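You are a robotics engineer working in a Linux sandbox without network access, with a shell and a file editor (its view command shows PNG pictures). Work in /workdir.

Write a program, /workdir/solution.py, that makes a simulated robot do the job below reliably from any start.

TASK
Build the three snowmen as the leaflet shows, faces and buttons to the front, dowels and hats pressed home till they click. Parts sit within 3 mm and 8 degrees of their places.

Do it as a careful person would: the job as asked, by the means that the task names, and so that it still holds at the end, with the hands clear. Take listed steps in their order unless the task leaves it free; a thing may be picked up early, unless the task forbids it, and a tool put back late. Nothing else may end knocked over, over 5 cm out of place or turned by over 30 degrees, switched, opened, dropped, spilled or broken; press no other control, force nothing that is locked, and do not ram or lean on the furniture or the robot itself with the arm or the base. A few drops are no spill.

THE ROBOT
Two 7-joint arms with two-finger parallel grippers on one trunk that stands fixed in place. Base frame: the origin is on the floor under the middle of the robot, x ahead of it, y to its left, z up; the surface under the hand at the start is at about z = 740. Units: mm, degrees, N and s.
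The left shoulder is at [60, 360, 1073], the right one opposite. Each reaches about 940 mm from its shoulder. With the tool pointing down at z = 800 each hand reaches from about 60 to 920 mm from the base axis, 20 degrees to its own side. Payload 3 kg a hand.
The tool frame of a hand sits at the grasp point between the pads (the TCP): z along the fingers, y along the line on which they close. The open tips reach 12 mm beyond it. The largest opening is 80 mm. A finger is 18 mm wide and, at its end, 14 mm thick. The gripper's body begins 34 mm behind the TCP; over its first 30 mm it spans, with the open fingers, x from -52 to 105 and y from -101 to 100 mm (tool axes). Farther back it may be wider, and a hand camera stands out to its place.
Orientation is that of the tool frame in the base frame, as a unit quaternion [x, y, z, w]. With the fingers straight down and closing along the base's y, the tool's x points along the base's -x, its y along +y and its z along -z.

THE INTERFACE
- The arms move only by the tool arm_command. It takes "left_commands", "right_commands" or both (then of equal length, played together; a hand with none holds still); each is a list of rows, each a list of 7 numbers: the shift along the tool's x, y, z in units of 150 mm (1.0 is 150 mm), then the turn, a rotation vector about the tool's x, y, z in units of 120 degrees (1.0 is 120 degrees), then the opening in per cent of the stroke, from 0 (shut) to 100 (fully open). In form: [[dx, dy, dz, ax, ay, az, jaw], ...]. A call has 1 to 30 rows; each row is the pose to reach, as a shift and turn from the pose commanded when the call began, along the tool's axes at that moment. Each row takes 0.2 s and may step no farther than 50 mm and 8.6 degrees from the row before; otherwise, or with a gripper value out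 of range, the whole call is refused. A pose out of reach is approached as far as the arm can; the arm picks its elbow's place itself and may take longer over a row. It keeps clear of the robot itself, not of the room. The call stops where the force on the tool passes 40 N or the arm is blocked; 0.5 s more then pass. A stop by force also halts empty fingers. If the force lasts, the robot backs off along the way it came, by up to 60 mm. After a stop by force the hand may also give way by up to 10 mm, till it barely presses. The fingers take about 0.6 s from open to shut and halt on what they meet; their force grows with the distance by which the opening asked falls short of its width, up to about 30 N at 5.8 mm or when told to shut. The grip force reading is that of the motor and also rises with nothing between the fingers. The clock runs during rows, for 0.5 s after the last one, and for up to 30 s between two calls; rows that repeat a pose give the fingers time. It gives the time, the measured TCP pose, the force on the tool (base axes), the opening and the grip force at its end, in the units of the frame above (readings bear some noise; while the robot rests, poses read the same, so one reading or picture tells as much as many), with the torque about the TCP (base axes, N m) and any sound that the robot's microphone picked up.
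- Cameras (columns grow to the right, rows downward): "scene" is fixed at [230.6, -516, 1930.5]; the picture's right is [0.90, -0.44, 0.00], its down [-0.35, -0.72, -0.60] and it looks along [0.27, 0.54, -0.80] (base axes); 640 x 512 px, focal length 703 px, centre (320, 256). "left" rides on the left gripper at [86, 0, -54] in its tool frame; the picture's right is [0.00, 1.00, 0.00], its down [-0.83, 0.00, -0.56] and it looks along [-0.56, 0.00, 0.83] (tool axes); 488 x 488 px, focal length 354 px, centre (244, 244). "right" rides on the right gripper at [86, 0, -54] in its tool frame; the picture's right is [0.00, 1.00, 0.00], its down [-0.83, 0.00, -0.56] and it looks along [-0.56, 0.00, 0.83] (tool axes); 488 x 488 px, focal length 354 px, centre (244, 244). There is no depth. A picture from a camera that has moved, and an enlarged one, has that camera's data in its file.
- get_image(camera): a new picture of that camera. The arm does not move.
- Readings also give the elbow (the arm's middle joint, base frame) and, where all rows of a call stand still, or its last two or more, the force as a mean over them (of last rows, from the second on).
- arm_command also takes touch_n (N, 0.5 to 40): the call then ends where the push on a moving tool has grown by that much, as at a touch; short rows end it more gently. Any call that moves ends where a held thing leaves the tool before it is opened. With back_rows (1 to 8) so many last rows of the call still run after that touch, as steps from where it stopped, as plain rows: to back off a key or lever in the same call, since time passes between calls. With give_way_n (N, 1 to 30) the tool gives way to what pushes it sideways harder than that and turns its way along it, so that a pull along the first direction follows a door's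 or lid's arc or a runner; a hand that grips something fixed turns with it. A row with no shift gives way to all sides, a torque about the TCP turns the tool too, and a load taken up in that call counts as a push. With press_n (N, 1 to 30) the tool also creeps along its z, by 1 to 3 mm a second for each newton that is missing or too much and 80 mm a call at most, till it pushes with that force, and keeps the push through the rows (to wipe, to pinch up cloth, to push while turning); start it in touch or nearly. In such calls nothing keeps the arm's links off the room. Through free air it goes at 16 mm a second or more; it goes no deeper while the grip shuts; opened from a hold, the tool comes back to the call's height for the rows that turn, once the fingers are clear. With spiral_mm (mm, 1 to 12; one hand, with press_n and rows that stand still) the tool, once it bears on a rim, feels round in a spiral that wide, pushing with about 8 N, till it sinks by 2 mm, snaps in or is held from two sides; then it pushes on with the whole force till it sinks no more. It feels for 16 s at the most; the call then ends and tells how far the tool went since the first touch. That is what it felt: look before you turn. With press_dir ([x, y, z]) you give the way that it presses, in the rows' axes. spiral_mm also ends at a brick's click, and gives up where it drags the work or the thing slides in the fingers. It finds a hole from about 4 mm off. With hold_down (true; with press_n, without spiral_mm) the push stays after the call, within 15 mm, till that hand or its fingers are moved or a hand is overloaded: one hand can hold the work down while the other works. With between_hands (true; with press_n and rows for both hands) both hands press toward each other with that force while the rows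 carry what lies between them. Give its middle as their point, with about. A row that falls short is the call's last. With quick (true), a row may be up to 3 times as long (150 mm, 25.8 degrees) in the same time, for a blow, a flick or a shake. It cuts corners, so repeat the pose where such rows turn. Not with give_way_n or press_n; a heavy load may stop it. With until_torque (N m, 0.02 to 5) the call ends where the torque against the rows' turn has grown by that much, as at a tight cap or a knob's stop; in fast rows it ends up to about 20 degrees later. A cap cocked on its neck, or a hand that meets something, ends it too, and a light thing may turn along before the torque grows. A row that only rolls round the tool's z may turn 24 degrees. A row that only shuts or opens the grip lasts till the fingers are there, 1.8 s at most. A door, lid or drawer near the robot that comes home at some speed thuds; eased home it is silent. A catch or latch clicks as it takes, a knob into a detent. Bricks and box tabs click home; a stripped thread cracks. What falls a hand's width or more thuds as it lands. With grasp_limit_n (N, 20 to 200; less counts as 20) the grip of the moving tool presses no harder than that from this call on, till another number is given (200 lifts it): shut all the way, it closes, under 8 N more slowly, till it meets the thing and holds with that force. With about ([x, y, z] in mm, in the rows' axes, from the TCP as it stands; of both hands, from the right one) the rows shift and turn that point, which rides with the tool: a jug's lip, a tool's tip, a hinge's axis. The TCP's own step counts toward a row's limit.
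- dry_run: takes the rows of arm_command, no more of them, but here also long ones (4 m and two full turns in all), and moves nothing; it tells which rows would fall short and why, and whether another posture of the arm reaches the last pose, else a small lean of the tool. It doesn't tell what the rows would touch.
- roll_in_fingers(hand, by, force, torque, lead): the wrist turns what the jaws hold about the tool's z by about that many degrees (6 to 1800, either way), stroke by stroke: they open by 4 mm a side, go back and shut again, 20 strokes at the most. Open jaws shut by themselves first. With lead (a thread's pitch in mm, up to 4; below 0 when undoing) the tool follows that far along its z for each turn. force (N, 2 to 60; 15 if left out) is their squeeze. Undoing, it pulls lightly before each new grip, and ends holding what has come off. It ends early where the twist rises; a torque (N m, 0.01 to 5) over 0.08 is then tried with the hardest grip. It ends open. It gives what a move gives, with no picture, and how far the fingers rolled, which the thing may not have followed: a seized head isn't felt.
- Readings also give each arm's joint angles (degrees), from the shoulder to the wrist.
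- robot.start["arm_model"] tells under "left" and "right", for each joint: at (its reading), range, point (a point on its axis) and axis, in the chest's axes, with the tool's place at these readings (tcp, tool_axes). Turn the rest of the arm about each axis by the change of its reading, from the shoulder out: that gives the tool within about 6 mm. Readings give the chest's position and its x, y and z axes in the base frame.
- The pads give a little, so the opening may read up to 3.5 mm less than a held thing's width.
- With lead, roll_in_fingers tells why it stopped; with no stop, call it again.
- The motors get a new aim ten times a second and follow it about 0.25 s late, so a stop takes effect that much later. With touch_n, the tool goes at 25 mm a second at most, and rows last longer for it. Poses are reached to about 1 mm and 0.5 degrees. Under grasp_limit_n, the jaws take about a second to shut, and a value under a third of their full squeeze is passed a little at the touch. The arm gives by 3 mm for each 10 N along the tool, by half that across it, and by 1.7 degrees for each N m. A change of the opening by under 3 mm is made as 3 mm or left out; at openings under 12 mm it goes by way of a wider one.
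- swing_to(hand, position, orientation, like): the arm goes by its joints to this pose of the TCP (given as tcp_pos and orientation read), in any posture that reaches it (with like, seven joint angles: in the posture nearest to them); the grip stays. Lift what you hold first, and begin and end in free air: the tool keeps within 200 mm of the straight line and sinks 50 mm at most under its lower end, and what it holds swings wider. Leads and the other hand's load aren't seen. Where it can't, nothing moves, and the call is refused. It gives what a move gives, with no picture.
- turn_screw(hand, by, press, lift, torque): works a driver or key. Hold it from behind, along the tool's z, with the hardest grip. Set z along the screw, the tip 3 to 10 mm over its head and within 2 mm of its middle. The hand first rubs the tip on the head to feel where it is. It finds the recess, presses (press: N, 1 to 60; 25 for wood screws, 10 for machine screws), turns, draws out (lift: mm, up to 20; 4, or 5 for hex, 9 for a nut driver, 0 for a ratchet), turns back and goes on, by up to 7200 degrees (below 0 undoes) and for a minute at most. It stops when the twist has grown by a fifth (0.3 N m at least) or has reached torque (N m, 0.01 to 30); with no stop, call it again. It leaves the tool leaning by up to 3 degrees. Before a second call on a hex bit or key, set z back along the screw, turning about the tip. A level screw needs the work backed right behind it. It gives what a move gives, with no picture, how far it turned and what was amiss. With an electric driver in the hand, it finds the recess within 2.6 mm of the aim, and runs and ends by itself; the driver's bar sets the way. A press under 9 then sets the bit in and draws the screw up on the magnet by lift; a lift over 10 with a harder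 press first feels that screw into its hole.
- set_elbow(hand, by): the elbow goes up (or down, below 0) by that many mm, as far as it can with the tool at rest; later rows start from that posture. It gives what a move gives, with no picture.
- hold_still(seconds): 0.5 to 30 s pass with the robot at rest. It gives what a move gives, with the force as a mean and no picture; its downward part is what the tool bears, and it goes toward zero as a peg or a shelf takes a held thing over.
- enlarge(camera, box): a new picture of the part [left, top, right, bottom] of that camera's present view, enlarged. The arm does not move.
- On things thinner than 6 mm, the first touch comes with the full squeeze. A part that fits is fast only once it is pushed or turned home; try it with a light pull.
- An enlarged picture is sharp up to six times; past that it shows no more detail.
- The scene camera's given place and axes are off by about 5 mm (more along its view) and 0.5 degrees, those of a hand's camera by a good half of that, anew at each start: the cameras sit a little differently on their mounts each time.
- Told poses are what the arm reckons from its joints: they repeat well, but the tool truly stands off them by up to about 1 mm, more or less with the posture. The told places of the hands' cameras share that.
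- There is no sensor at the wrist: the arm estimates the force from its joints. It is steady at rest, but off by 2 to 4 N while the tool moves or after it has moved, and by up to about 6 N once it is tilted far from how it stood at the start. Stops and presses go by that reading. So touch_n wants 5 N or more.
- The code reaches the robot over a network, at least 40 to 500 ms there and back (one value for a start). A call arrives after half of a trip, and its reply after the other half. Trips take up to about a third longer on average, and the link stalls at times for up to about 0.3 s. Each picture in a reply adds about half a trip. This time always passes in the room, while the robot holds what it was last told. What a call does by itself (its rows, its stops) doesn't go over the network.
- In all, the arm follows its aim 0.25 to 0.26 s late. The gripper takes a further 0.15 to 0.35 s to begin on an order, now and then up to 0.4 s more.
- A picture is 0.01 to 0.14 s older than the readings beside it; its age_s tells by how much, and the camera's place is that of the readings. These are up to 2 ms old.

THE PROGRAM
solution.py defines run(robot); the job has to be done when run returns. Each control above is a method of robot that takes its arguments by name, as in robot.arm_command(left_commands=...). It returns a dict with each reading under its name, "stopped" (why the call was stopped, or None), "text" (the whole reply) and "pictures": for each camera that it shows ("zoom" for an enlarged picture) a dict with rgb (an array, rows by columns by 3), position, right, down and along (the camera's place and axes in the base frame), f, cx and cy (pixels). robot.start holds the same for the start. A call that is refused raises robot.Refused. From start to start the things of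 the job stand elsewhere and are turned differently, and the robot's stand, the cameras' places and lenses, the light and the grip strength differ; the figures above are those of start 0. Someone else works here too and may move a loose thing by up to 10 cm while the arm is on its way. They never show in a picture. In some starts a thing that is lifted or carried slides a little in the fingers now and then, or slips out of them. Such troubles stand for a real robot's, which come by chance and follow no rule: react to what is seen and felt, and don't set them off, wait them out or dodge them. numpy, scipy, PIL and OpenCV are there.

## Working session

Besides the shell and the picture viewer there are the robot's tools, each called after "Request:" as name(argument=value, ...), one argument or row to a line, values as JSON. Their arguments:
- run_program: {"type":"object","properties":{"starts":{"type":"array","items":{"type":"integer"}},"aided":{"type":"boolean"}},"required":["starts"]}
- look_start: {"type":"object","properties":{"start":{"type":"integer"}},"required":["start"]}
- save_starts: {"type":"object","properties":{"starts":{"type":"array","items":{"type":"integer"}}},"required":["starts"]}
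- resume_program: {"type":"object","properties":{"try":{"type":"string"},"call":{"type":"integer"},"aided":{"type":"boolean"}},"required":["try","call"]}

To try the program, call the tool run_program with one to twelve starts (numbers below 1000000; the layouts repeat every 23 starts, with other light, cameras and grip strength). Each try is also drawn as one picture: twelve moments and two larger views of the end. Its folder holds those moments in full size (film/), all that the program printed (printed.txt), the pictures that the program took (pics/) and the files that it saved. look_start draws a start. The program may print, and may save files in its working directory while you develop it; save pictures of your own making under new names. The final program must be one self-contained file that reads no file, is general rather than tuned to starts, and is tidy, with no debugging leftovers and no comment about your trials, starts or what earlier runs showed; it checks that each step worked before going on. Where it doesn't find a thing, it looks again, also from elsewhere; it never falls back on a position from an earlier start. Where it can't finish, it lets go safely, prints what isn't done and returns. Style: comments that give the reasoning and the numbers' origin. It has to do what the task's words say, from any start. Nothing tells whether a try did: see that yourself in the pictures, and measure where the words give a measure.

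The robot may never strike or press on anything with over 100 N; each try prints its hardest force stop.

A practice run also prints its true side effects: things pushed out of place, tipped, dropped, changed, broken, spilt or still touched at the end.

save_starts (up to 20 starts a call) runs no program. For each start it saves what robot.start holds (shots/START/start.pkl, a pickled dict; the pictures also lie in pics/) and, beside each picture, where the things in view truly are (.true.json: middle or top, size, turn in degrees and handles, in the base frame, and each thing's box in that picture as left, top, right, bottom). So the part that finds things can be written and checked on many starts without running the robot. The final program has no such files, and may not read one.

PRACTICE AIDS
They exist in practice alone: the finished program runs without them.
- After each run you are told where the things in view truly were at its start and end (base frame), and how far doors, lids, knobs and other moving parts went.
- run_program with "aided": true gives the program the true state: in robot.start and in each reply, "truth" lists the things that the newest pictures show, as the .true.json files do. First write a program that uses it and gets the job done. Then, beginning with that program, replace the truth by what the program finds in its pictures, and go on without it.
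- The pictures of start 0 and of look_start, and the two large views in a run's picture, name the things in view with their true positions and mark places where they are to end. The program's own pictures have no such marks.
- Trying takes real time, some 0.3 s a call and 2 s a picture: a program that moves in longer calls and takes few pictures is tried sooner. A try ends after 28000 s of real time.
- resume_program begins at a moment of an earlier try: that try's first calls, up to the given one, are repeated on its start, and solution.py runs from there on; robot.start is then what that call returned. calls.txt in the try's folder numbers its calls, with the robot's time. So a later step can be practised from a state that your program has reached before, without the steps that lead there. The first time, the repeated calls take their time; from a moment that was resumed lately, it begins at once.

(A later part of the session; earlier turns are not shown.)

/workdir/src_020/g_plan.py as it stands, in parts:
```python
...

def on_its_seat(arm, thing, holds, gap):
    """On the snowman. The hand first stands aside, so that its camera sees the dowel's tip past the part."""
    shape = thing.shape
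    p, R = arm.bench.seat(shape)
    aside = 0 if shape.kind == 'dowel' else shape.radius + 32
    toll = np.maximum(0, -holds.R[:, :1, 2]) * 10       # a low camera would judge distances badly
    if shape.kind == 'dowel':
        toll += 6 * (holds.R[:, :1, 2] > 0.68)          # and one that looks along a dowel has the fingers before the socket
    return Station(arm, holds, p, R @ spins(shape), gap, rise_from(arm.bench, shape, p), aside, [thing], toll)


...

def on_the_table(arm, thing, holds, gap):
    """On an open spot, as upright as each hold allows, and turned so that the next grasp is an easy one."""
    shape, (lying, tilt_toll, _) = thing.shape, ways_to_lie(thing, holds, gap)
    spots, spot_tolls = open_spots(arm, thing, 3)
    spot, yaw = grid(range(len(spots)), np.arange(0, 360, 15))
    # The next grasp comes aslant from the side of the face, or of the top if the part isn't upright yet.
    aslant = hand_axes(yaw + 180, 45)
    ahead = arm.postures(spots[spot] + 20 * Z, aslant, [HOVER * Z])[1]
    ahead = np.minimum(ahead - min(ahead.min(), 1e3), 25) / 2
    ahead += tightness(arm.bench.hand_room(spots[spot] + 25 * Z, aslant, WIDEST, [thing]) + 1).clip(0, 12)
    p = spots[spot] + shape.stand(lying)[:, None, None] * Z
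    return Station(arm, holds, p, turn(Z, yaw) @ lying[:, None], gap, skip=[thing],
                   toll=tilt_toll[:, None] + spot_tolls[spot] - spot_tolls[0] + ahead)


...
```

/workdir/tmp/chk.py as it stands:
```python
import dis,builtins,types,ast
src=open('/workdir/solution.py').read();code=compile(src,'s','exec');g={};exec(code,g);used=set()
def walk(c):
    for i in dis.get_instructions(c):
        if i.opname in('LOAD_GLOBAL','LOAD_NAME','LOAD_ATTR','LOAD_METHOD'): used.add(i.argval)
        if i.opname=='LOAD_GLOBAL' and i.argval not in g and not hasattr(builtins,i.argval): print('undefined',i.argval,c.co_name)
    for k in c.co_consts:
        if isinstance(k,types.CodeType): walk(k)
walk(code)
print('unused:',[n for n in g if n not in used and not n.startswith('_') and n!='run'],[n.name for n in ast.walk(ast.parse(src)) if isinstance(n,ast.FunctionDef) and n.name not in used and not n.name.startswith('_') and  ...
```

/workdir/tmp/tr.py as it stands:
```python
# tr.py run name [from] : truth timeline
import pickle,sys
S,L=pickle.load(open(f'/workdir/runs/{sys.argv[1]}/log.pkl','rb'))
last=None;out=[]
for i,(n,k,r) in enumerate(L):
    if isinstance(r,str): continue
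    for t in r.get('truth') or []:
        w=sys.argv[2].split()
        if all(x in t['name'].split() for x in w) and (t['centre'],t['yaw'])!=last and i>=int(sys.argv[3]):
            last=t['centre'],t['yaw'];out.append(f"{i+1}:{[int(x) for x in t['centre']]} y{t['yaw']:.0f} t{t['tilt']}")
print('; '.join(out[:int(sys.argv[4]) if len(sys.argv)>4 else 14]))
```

```bash
cd /workdir && for s in 91 92 94; do grep -v survey runs/027_start$s/dev.txt | grep "green ball" | sed 's/  */ /g' | cut -c1-170; python3 tmp/tr.py 027_start$s "green buttoned ball" 100 30 | cut -c1-900; done; for s in 88 100 91; do echo == $s; grep "grasp\|TROUBLE" runs/027_start$s/dev.txt | awk '{print $1,$3,$4,$5,$7}' | tr '\n' ';' | sed 's/grasp //g; s/on_its_seat/S/g; s/on_the_table/T/g; s/\[\([0-9]*\)-[0-9]*\]/\1/g'; echo; done
```

```text
[154-157] t256 examine green ball [591.5 432.6 770.2] tilt 0.0 yaw -83.0 | T [592.0, 434.0, 770.0] 0 -84.0
[157-164] t272 grasp green ball left on_the_table cost 5 [145, 0, 0] hold [0.1 0. 3. ] w 45.5/47.0
[169-171] t285 release green ball [399.8 621.8 760.9] tilt 0.1 yaw -15.1 | T [400.0, 624.0, 761.0] 0 -15.0
[171-175] t290 examine green ball [400. 622.4 761.1] tilt 0.0 yaw -14.5 | T [400.0, 624.0, 761.0] 0 -15.0
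[175-182] t307 grasp green ball left on_its_seat cost 34 [80, 51, 0] hold [-3.9 0. 6.4] w 45.9/47.0
[189-191] t329 release green ball [598.5 220.3 790.4] tilt 0.4 yaw -89.5 | T [599.0, 220.0, 790.0] 0 -94.0
[191-197] t337 inspect green ball [599.3 220.4 790.9] tilt 0.0 yaw -94.0 | T [599.0, 220.0, 790.0] 0 -94.0 high 0.0 None
[154-197] t337 build green ball True
[252-273] t472 examine green ball?~ [432.2 299.3 762.7] tilt 67.0 yaw 79.7 | T [599.0, 220.0, 790.0] 0 -94.0
[273-279] t484 grasp green ball left on_the_table cost 8 [75, -36, 0] hold [0. 0. 2.7] w 43.7/47.0
[285-287] t499 release green ball?~ [438.6 422.9 760.9] tilt 0.7 yaw 135.0 | T [599.0, 220.0, 790.0] 0 -94.0
[371-374] t654 inspect green ball [599.3 220.4 790.9] tilt 0.0 yaw -94.0 | T [599.0, 220.0, 790.0] 0 -94.0 high 0.0 None
[371-374] t654 build green ball True
101:[592, 434, 770] y-84 t0; 164:[592, 433, 770] y-83 t0; 165:[591, 434, 824] y-83 t0; 166:[549, 537, 923] y-45 t9; 167:[399, 624, 816] y-15 t0; 168:[399, 623, 815] y-15 t0; 169:[400, 624, 761] y-15 t0; 182:[399, 624, 761] y-15 t0; 183:[399, 623, 816] y-15 t0; 184:[557, 436, 941] y-50 t11; 185:[545, 217, 945] y-94 t0; 187:[596, 220, 945] y-94 t1; 188:[596, 220, 899] y-94 t1; 189:[600, 221, 790] y-94 t0; 190:[599, 220, 790] y-94 t0; 706:[600, 221, 790] y-95 t0; 742:[599, 220, 790] y-95 t0; 759:[600, 220, 790] y-95 t0; 797:[599, 220, 790] y-95 t0
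[115-118] t225 examine green ball [527. 443.2 770.1] tilt 0.0 yaw -104.0 | T [526.0, 444.0, 770.0] 0 -106.0
[118-126] t244 grasp green ball left on_its_seat cost 23 [-9, 57, 0] hold [-3.5 0. 7. ] w 45.8/47.0
[139-141] t279 release green ball [599.8 170.7 790.7] tilt 0.3 yaw -90.0 | T [600.0, 171.0, 790.0] 0 -95.0
[141-146] t286 inspect green ball [600. 171.1 790.9] tilt 0.0 yaw -95.0 | T [600.0, 171.0, 790.0] 0 -95.0 high 0.0 None
[115-146] t286 build green ball True
[266-268] t534 inspect green ball [600. 171.1 790.9] tilt 0.0 yaw -95.0 | T [600.0, 171.0, 790.0] 0 -95.0 high 0.0 None
[266-268] t534 build green ball True
101:[526, 444, 770] y-106 t0; 127:[526, 444, 825] y-106 t0; 128:[518, 379, 830] y-147 t16; 129:[496, 339, 831] y168 t31; 130:[481, 322, 835] y122 t43; 131:[482, 314, 844] y78 t50; 132:[499, 302, 862] y36 t48; 133:[524, 272, 888] y-10 t38; 134:[543, 225, 918] y-56 t22; 135:[545, 166, 945] y-95 t0; 136:[545, 167, 945] y-95 t0; 137:[597, 170, 946] y-95 t1; 138:[598, 171, 900] y-95 t1; 139:[600, 171, 790] y-95 t0; 584:[600, 170, 790] y-95 t0; 586:[599, 170, 790] y-95 t0; 599:[600, 170, 790] y-95 t0; 630:[599, 170, 790] y-95 t0
[126-129] t203 examine green ball [490.4 549.8 770.1] tilt 0.0 yaw -77.5 | T [491.0, 550.0, 770.0] 0 -79.0
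[129-134] t215 grasp green ball left on_the_table cost 4 [-155, 0, 0] hold [0.1 0. 3. ] w 45.1/47.0
[138-140] t225 release green ball [439. 554.3 760.9] tilt 0.2 yaw -89.6 | T [440.0, 555.0, 761.0] 0 -91.0
[140-144] t231 examine green ball [439.1 554.7 761.1] tilt 0.0 yaw -91.5 | T [440.0, 555.0, 761.0] 0 -91.0
[144-152] t247 grasp green ball left on_its_seat cost 25 [3, 57, 0] hold [-3.7 0. 6.3] w 46.1/47.0
[164-166] t277 release green ball [600. 171.4 790.2] tilt 0.4 yaw -89.9 | T [600.0, 170.0, 790.0] 0 -93.0
[166-171] t283 inspect green ball [600.2 171.5 790.9] tilt 0.0 yaw -93.0 | T [600.0, 170.0, 790.0] 0 -93.0 high 0.0 None
[126-171] t283 build green ball True
[231-233] t390 inspect green ball [600.2 171.5 790.9] tilt 0.0 yaw -93.0 | T [600.0, 170.0, 790.0] 0 -93.0 high 0.0 None
[231-233] t390 build green ball True
101:[491, 550, 770] y-79 t0; 135:[491, 549, 825] y-79 t0; 136:[439, 555, 816] y-91 t0; 137:[440, 554, 815] y-91 t0; 138:[440, 555, 761] y-91 t0; 153:[440, 555, 816] y-91 t0; 154:[434, 414, 815] y180 t25; 155:[422, 392, 817] y133 t36; 156:[435, 384, 829] y89 t42; 157:[470, 366, 850] y45 t42; 158:[513, 322, 880] y-1 t34; 159:[542, 250, 914] y-48 t20; 160:[546, 166, 946] y-93 t0; 161:[546, 166, 946] y-92 t0; 162:[598, 171, 946] y-93 t1; 163:[599, 171, 900] y-93 t1; 164:[601, 170, 790] y-93 t0; 165:[600, 170, 790] y-93 t0; 288:[600, 171, 790] y-94 t0; 585:[601, 171, 790] y-94 t0; 586:[600, 171, 790] y-94 t0; 618:[601, 171, 790] y-94 t0
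== 88
38 red dowel S;56 green dowel S;73 blue dowel S;104 red ball T;124 red ball S;167 green ball T;182 green ball S;217 blue ball S;242 green ball T;264 red belly S;296 TROUBLE it no;312 green belly T;329 green belly S;338 enter TROUBLE it slipped;403 TROUBLE the met;444 blue ball T;465 green belly T;494 green belly T;509 green belly S;536 blue belly S;567 red scarf S;577 lift TROUBLE it not;594 red scarf S;624 green scarf S;656 blue scarf S;663 lift TROUBLE it not;682 blue scarf S;700 red head S;732 green head S;753 blue head S;779 red hat S;803 red hat S;828 green hat S;851 green hat S;874 blue hat S;895 blue hat S;
== 100
44 red dowel S;62 green dowel S;81 blue dowel S;107 red ball S;135 green ball T;160 green ball S;206 examine TROUBLE no way;211 blue ball T;243 blue ball T;275 blue ball T;307 blue ball T;335 blue ball T;364 TROUBLE it no;391 blue ball T;427 blue ball T;440 blue ball S;469 red belly S;495 green belly S;530 blue belly S;564 red scarf S;594 green scarf S;623 blue scarf S;646 red head S;663 green head S;697 blue head T;718 blue head T;748 blue head T;776 blue head S;809 red hat S;833 red hat S;859 green hat S;883 green hat S;906 blue hat S;
== 91
41 red dowel S;62 green dowel S;80 blue dowel S;110 red ball T;132 red ball S;157 green ball T;175 green ball S;202 blue ball S;232 red belly T;273 green ball T;296 red belly T;320 red belly T;346 red belly S;407 green belly T;436 green belly T;462 green belly S;502 blue belly S;532 red scarf S;567 green scarf S;600 blue scarf S;620 red head S;638 green head S;663 blue head S;691 red hat S;726 green hat S;752 green hat S;779 blue hat S;809 blue hat S;
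```

```bash
cd /workdir && awk '/build green ball True/{f=1} f{print} /build blue ball True/{exit}' runs/027_start100/dev.txt | grep -v "survey\|lift $\|gauge_hold\|set_down $\|approach cost\|call .*force on the tool" | sed 's/  */ /g' | cut -c1-170 | head -70
```

```text
[130-185] t325 build green ball True
[185-206] t360 examine blue ball?~ [763.3 442.5 766.9] tilt 0.0 yaw 90.0 | T [763.0, 444.0, 767.0] 0 90.0
[206-206] t360 examine TROUBLE no free way for the arm
[206-211] t370 examine red head [634.8 589.5 756.2] tilt 0.0 yaw -59.0 | T [629.0, 588.0, 756.0] 0 -59.0
[211-218] t384 grasp blue ball left on_the_table cost 3 [-125, 12, 0] hold [-0.2 0. 3. ] w 38.2/39.0
[222-224] t396 release blue ball?~ [579.6 445.4 766.4] tilt 0.0 yaw 90.0 | T [579.0, 447.0, 767.0] 0 90.0
[224-243] t427 examine blue ball?~ [579.6 445.9 766.6] tilt 0.0 yaw 90.0 | T [579.0, 447.0, 767.0] 0 90.0
[243-248] t439 grasp blue ball left on_the_table cost 9 [-65, -24, 0] hold [0.5 0. 6. ] w 36.3/39.0
[254-256] t453 release blue ball?~ [378.9 525.4 757.4] tilt 0.1 yaw 89.9 | T [579.0, 447.0, 767.0] 0 90.0
[256-275] t480 examine green belly [378.7 526.4 757.1] tilt 0.0 yaw -109.0 | T [378.0, 527.0, 757.0] 0 -110.0
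[275-282] t494 grasp blue ball left on_the_table cost 4 [-155, 12, 0] hold [-0.8 0. 3. ] w 38.2/39.0
[286-288] t505 release blue ball?~ [579.6 444.5 766.4] tilt 0.4 yaw 90.0 | T [579.0, 446.0, 767.0] 0 90.0
[288-307] t537 examine blue ball?~ [580.1 445.1 766.4] tilt 0.0 yaw 90.0 | T [579.0, 446.0, 767.0] 0 90.0
[307-312] t549 grasp blue ball left on_the_table cost 3 [-85, 0, 0] hold [0.2 0. 3.4] w 38.2/39.0
[316-318] t559 release blue ball?~ [580.3 445.1 766.4] tilt 0.0 yaw 90.0 | T [580.0, 446.0, 767.0] 0 90.0
[318-335] t586 examine blue ball?~ [580.1 445.7 766.7] tilt 0.0 yaw 90.0 | T [580.0, 446.0, 767.0] 0 90.0
[335-341] t599 grasp blue ball left on_the_table cost 3 [65, 0, 0] hold [0.3 0. 3.2] w 38.2/39.0
[345-347] t610 release blue ball?~ [579.9 444.3 766.4] tilt 0.0 yaw 90.0 | T [580.0, 445.0, 767.0] 0 89.0
[347-364] t636 examine blue ball?~ [581.4 444. 766.5] tilt 0.0 yaw 90.0 | T [580.0, 445.0, 767.0] 0 89.0
[364-366] t640 grasp TROUBLE it is no longer where it was
[366-369] t645 inspect blue ball?~ [599.9 38.3 787.4] tilt 0.0 yaw -90.0 | T [515.0, 518.0, 767.0] 0 98.0 high 0.0 it is not on its snowman
[373-391] t681 examine blue ball?~ [516.3 517.1 765.9] tilt 0.0 yaw 90.0 | T [515.0, 518.0, 767.0] 0 98.0
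[391-396] t692 grasp blue ball left on_the_table cost 4 [-175, 0, 0] hold [0.1 0. 2.7] w 38.2/39.0
[400-402] t704 release blue ball?~ [559.4 465.8 766.4] tilt 0.2 yaw 75.1 | T [558.0, 468.0, 767.0] 0 83.0
[402-427] t745 examine blue ball?~ [558.3 467. 766.7] tilt 0.0 yaw 90.0 | T [558.0, 468.0, 767.0] 0 83.0
[427-432] t756 grasp blue ball left on_the_table cost 3 [35, -12, 0] hold [0.5 0. 3.1] w 37.4/39.0
[436-438] t766 release blue ball?~ [560.7 465.4 766.4] tilt 0.4 yaw 89.8 | T [562.0, 465.0, 767.0] 0 82.0
[438-440] t769 examine blue ball [562.3 465.9 766.6] tilt 0.0 yaw 82.0 | T [562.0, 465.0, 767.0] 0 82.0
[440-448] t786 grasp blue ball left on_its_seat cost 12 [-173, 45, 0] hold [-0.1 0. 6.1] w 37.3/39.0
[452-453] t792 sight_guide [597.2 38.2 874.9] [-0.022, -0.001, 1.0]
[449-455] t801 enter 
[456-458] t809 release blue ball [600.1 38. 787.1] tilt 0.3 yaw -90.1 | T [600.0, 38.0, 787.0] 0 -90.0
[455-458] t809 settle 
[458-461] t813 inspect blue ball [599.9 38.3 787.4] tilt 0.0 yaw -90.5 | T [600.0, 38.0, 787.0] 0 -90.0 high 0.0 None
[185-461] t813 build blue ball True
```

```bash
cd /workdir && cat src/g_plan.py
```

```text
# ---------------------------------------------------------------- choosing a grasp

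# Where on the pads (tool x, y, z) a part may be held: their middle, or nearer the tips to keep those off the table.
PAD_SPOTS = np.array([(0, 0, 3), (0, 0, 6), (-3.5, 0, 6.5), (3.5, 0, 6.5), (0, 0, 8.5), (-5, 0, 9), (5, 0, 9),
                      (-6, 0, 9.8), (6, 0, 9.8)])
TALLEST_TIP = BASE_TOP - SOCKET_DEPTH + max(DOWEL_LENGTH.values())
HOVER = 55.0        # from this high over a part on the table the open fingers clear all beads


class Holds(namedtuple('Holds', 'p R toll')):
    """Poses of a part in the tool frame, and a toll for each. All tolls and costs are reckoned in seconds."""

    def take(self, rows):
        return Holds(self.p[rows], self.R[rows], self.toll[rows])


def holds_on(thing, level, height, width, cramped):
    """Ways to close the fingers on a part at that height; for a bead, those from above it in orientation `level`.

    In a cramped place it may also be taken with the very tips, and a bead with the hand leaning farther to its side.
    """
    shape = thing.shape
    if shape.is_bead:
        pitches, rolls, spots = (-36, -24, -12, 0, 12, 24, 33, 39, 45, 51, 57), (0, -9, 9), PAD_SPOTS[:4]
        if cramped:
            pitches, rolls, spots = pitches + (-33, -30, -27, -18, 48, 54, 61), (0, -7, 7, -14, 14), PAD_SPOTS[1:]
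        R = np.swapaxes(hand_axes(*grid(np.arange(5, 360, 10), pitches, rolls)), 1, 2) @ level
        R = R[np.abs(R[:, 1, 2]) < 0.72]           # not on the flat ends
    else:
        R, spots = turn(Y, np.arange(0, 360, 6)), PAD_SPOTS
        if cramped and shape.kind != 'dowel':
            spots = np.vstack([spots, [(x, 0, z) for x in (-6, -3, 0, 3, 6) for z in (12, 14.5)]])
    spot, i = grid(range(len(spots)), range(len(R)))
    p, R = spots[spot] - height * R[i, :, 2], R[i]
    toll = np.sum((spots[spot] - PAD_SPOTS[0]) ** 2, axis=1) / 12 + abs(height) / 10
    if shape.is_bead and thing.oriented:
        # A pad that closes on a button would push the bead askew. So would one that closes on an edge
        # between its twelve facets, which lie round its waist at 15, 45, ... degrees from the face.
        edgewise = np.abs(np.degrees(np.arctan2(R[:, 1, 1], R[:, 1, 0])) % 30 - 15)
        toll += 0.6 * edgewise + 15 * np.abs(R[:, 1, 2]).clip(0, 0.2)
        toll += 4 * (np.abs(R[:, 1] @ unit([place for _, place in shape.marks]).T).max(axis=1) > 0.92)
    # What stands out beyond the pads, a nose or a brim, has to pass the fingers, and a dowel's end the palm.
    balls = carried(shape.balls if thing.oriented else shape.balls[:1], p, R)
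    proud = np.abs(balls[..., 1]) + balls[..., 3] > width / 2 + 0.5
    room = np.min([box.distance(balls[..., :3]) for box in fingers(width)], axis=0) - balls[..., 3]
    palm = HAND[0].distance(balls[..., :3]) - balls[..., 3]
    return Holds(p, R, toll).take(~(proud & (room < 1.5) | (palm < 0.5)).any(axis=1))


def awkwardness(R):
    """A toll for the tool's lean; inf where the camera or the hand's side would be lower than the fingers."""
    up = R[..., 2, :]
    pitch, roll = np.degrees(np.arctan2(up[..., 0], -up[..., 2])), np.abs(90 - angle(up, Y))
    return np.where((pitch > -39) & (pitch < 67) & (roll < 22), ((pitch - 8) / 35) ** 2 + roll / 10, np.inf)


def tightness(room):
    """A toll for a clearance (mm): none from 6 mm on, and more than a second grasp costs where it is next to nothing."""
    return np.where(room > 0.2, 0.7 * np.maximum(0, 6 - room) ** 2, np.inf)


def rise_from(bench, shape, p):
    """How far a part at p has to rise to be free: on the base, till it is above all dowels."""
    if shape.kind == 'dowel' or min(np.linalg.norm((p - bench.socket(colour))[:2]) for colour in COLOURS) > 8:
        return HOVER
    return max(HOVER, TALLEST_TIP + 14 - p[2] - shape.low)


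Choice = namedtuple('Choice', 'cost row p R rise posture')


class Station:
    """Tool poses at one end of a carry: a row for each hold, a column for each pose (p, R) of the part there.

    The tool comes straight down by `rise`, after a level move of `aside` mm toward its camera's side.
    """

    def __init__(self, arm, holds, p, R, gap, rise=HOVER, aside=0.0, skip=(), toll=0.0):
        self.arm, self.gap, self.rise, self.aside, self.skip = arm, gap, rise, aside, skip
        self.R = R @ np.swapaxes(holds.R, 1, 2)[:, None]
        self.p = p - np.einsum('hvij,hj->hvi', self.R, holds.p)
        self.hope = toll + awkwardness(self.R)
        for height in 0, rise:
            likely = np.isfinite(self.hope)
            self.hope[likely] += np.where(arm.reaches(self.p[likely] + height * Z, self.R[likely]), 0, np.inf)
        likely = np.isfinite(self.hope)
        self.hope[likely] += tightness(arm.bench.hand_room(self.p[likely], self.R[likely], gap, skip))
        self.cost = np.full(self.hope.shape, np.inf)
        self.postures = np.zeros(self.hope.shape + (7,))
        self.solved = np.zeros(self.hope.shape, bool)

    def solve(self, row_toll=0.0, count=120):
        """Works out the arm's postures and the whole way down for the most promising poses not yet solved."""
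        rank = np.where(self.solved, np.inf, self.hope + np.reshape(row_toll, (-1, 1)))
        chosen = np.argsort(rank, axis=None)[:min(count, np.isfinite(rank).sum())]
        at = np.unravel_index(chosen, rank.shape)
        p, R, bench = self.p[at], self.R[at], self.arm.bench
        way = [height * Z for height in np.linspace(0, self.rise, 2 + int(self.rise / 60))[1:]]
        way.append(way[-1] - self.aside * unit(R[:, :, 0] * (1, 1, 0)))
        self.postures[at], seconds = self.arm.postures(p, R, way)
        sweep = [bench.hand_room(p + shift, R, self.gap, self.skip) for shift in [9 * Z, 19 * Z, 32 * Z] + way[:-2]]
        sweep += [bench.hand_room(p + shift, R, WIDEST, self.skip) for shift in way[-2:]]
        self.cost[at] = self.hope[at] + seconds + tightness(np.min(sweep, axis=0)) / 2
        self.solved[at] = True

    def choice(self, row):
        column = self.cost[row].argmin()
        return Choice(self.cost[row, column], row, self.p[row, column], self.R[row, column], self.rise,
                      self.postures[row, column])

    def best(self, row_toll=0.0):
        """The cheapest pose that the arm can take; its cost, which includes the row's toll, is inf if there is none."""
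        for _ in range(4):
            self.solve(row_toll)
            total = self.cost.min(axis=1) + row_toll
            if np.isfinite(total.min()):
                break
        return self.choice(total.argmin())._replace(cost=total.min())


def spins(shape):
    """The turns about its axis that leave a part the same."""
    return turn(Z, [0] if shape.is_bead else np.arange(0, 360, 15))


def where_it_lies(arm, thing, holds, gap):
    R = thing.R if thing.shape.is_bead else hand_level(thing.R[:, 2])
    return Station(arm, holds, thing.p, R @ spins(thing.shape), gap, rise_from(arm.bench, thing.shape, thing.p))


def hand_level(axis):
    """An orientation with that z and a level y, so that fingers along y close level."""
    return turn(Z, np.degrees(np.arctan2(axis[1], axis[0]))) @ turn(Y, angle(axis, Z))


def on_its_seat(arm, thing, holds, gap):
    """On the snowman. The hand first stands aside, so that its camera sees the dowel's tip past the part."""
    shape = thing.shape
    p, R = arm.bench.seat(shape)
    aside = 0 if shape.kind == 'dowel' else shape.radius + 32
    toll = np.maximum(0, -holds.R[:, :1, 2]) * 10       # a low camera would judge distances badly
    if shape.kind == 'dowel':
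        toll += 6 * (holds.R[:, :1, 2] > 0.68)          # and one that looks along a dowel has the fingers before the socket
    return Station(arm, holds, p, R @ spins(shape), gap, rise_from(arm.bench, shape, p), aside, [thing], toll)


def open_spots(arm, thing, count):
    """Places on the table with much room round them, near the base and the part; each with a toll."""
    bench = arm.bench
    x, y = grid(np.arange(-280, 100, 20), np.arange(-400, 440, 20))
    spots = bench.origin + np.column_stack([x, y, 0 * x]) @ bench.axes.T
    ground = bench.ground(spots[:, None] + circle(45, 8))
    spots[:, 2] = ground[:, 0]
    balls = np.column_stack([spots + 25 * Z, 0 * x])[:, None]
    room = np.min([cdist(balls[:, 0, :3], bench.balls([thing])[:, :3]).min(axis=1, initial=200)]
                  + [box.distance(bench.local(balls[:, 0, :3])) for box in OBSTACLES], axis=0)
    # Seen from above, the arm is handiest some 450 mm from its shoulder, and as far from the trunk at least.
    handy = np.abs(np.linalg.norm((spots - arm.chain.points[1])[:, :2], axis=1) - 450)
    toll = (np.maximum(0, 130 - room) / 20) ** 2 + (handy / 100) ** 2 + np.linalg.norm(spots - thing.p, axis=1) / 300
    toll += (np.maximum(0, 480 - np.linalg.norm(spots[:, :2], axis=1)) / 30) ** 2
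    toll[(np.ptp(ground, axis=1) > 0) | (room < 60)] = np.inf
    chosen, tolls = [], []
    for _ in range(count):
        chosen.append(spots[toll.argmin()])
        tolls.append(toll.min())
        toll[np.linalg.norm(spots - chosen[-1], axis=1) < 90] = np.inf
    return np.array(chosen), np.array(tolls)


def ways_to_lie(thing, holds, gap):
    """For each hold, the best way to lay the part down, a toll for what is then left to right, and the whole toll."""
    shape = thing.shape
    # A hat tips over only at some 55 degrees and a scarf at more, so let go at less they stand up again.
    rest, roll = grid(shape.rests + [14, 28, 42] * (shape.kind in ('hat', 'scarf')), (0, -20, 20, -40, 40))
    # Turned by `spin` about its axis, it leaves the hand nearest to upright.
    up = direction(0, -80) @ holds.R
    spin = 180 - np.degrees(np.arctan2(up[:, 1], up[:, 0]))
    lying = turn(Y, rest) @ turn(Z, (spin[:, None] + roll) * (rest > 0))
    tool = lying @ np.swapaxes(holds.R, 1, 2)[:, None]
    corners = np.vstack([box.grid() for box in HAND + fingers(gap)])
    corners = corners[ConvexHull(corners).vertices] - holds.p[:, None]
    lowest = shape.stand(turn(Y, rest)) + (tool[..., 2, :] @ np.swapaxes(corners, 1, 2)).min(axis=2)
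    # A further grasp takes some 30 s and rights a part by about 90 degrees.
    toll = 8 * (rest > 0) + rest / 3 + np.zeros_like(lowest)
    if shape.is_bead and thing.oriented:
        # Face down it would roll, and a nose to the side is where the next grasp needs a pad.
        _, sideways, up = np.moveaxis(lying[..., 0], -1, 0)
        toll += 25 * np.maximum(0, -up - 0.4)
        toll += (30 if shape.kind == 'head' else 5) * sideways ** 2 * np.sin(np.radians(rest))
    whole = toll + awkwardness(tool) + tightness(lowest)
    best = np.arange(len(toll)), whole.argmin(axis=1)
    return lying[best], toll[best], whole[best]


def on_the_table(arm, thing, holds, gap):
    """On an open spot, as upright as each hold allows, and turned so that the next grasp is an easy one."""
    shape, (lying, tilt_toll, _) = thing.shape, ways_to_lie(thing, holds, gap)
    spots, spot_tolls = open_spots(arm, thing, 3)
    spot, yaw = grid(range(len(spots)), np.arange(0, 360, 15))
    # The next grasp comes aslant from the side of the face, or of the top if the part isn't upright yet.
    aslant = hand_axes(yaw + 180, 45)
    ahead = arm.postures(spots[spot] + 20 * Z, aslant, [HOVER * Z])[1]
    ahead = np.minimum(ahead - min(ahead.min(), 1e3), 25) / 2
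    ahead += tightness(arm.bench.hand_room(spots[spot] + 25 * Z, aslant, WIDEST, [thing]) + 1).clip(0, 12)
    p = spots[spot] + shape.stand(lying)[:, None, None] * Z
    return Station(arm, holds, p, turn(Z, yaw) @ lying[:, None], gap, skip=[thing],
                   toll=tilt_toll[:, None] + spot_tolls[spot] - spot_tolls[0] + ahead)


Plan = namedtuple('Plan', 'cost pick hold width gap destination')


def plan_carry(arm, thing, destination, cramped):
    """The best grasp that is free both where the part lies and at the destination, or None."""
    plans = []
    level = arm.bench.seat(thing.shape)[1] if destination is on_its_seat else thing.R
    for height, width in thing.shape.grips:
        holds, gap = holds_on(thing, level, height, width, cramped), width + (6 if cramped else 12)
        if not len(holds.p):
            continue
        if destination is on_its_seat:
            hope = on_its_seat(arm, thing, holds, gap).hope.min(axis=1)
        else:
            hope = ways_to_lie(thing, holds, gap)[2]
        holds, hope = holds.take(np.isfinite(hope)), hope[np.isfinite(hope)]
        pick = where_it_lies(arm, thing, holds, gap)
        for _ in range(5):
            pick.solve(holds.toll + hope)
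            so_far = holds.toll + pick.cost.min(axis=1, initial=np.inf)
            rows = np.argsort(so_far + hope)[:min(10, np.isfinite(so_far + hope).sum())]
            if len(rows):
                place = destination(arm, thing, holds.take(rows), gap).best(so_far[rows])
                row, hope[rows] = rows[place.row], np.inf
                if np.isfinite(place.cost):
                    plans.append(Plan(place.cost, pick.choice(row), holds.take(row), width, gap, destination))
                    break
        if plans:
            break
    return plans[0] if plans else None


def plan_move(arm, thing, to_seat=True):
    """Straight to its seat if that is as good as by way of the table, which costs a second grasp; or None."""
    for cramped in False, True:
        direct = plan_carry(arm, thing, on_its_seat, cramped) if to_seat and thing.named and thing.oriented else None
        detour = 18 + 15 * thing.moves
        if direct and direct.cost < detour + 8:
            return direct
        staged = plan_carry(arm, thing, on_the_table, cramped)
        if direct or staged:
            return direct if not staged or direct and direct.cost < staged.cost + detour else staged
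    return None
```

```bash
cd /workdir && wc -l src/*.py && cat mk.sh
```

```text
    27 src/00_head.py
    91 src/a_kin.py
   119 src/b_parts.py
   186 src/c_world.py
   238 src/d_vision.py
   415 src/e_find.py
   309 src/f_arm.py
   254 src/g_plan.py
   620 src/h_job.py
  2259 total
#!/bin/bash
cd /workdir; if [ "$1" = dev ]; then cat src/*.py exp/dev.py $2 > solution.py; else cat src/*.py > solution.py; fi; python3 tmp/chk.py; wc -l solution.py
```

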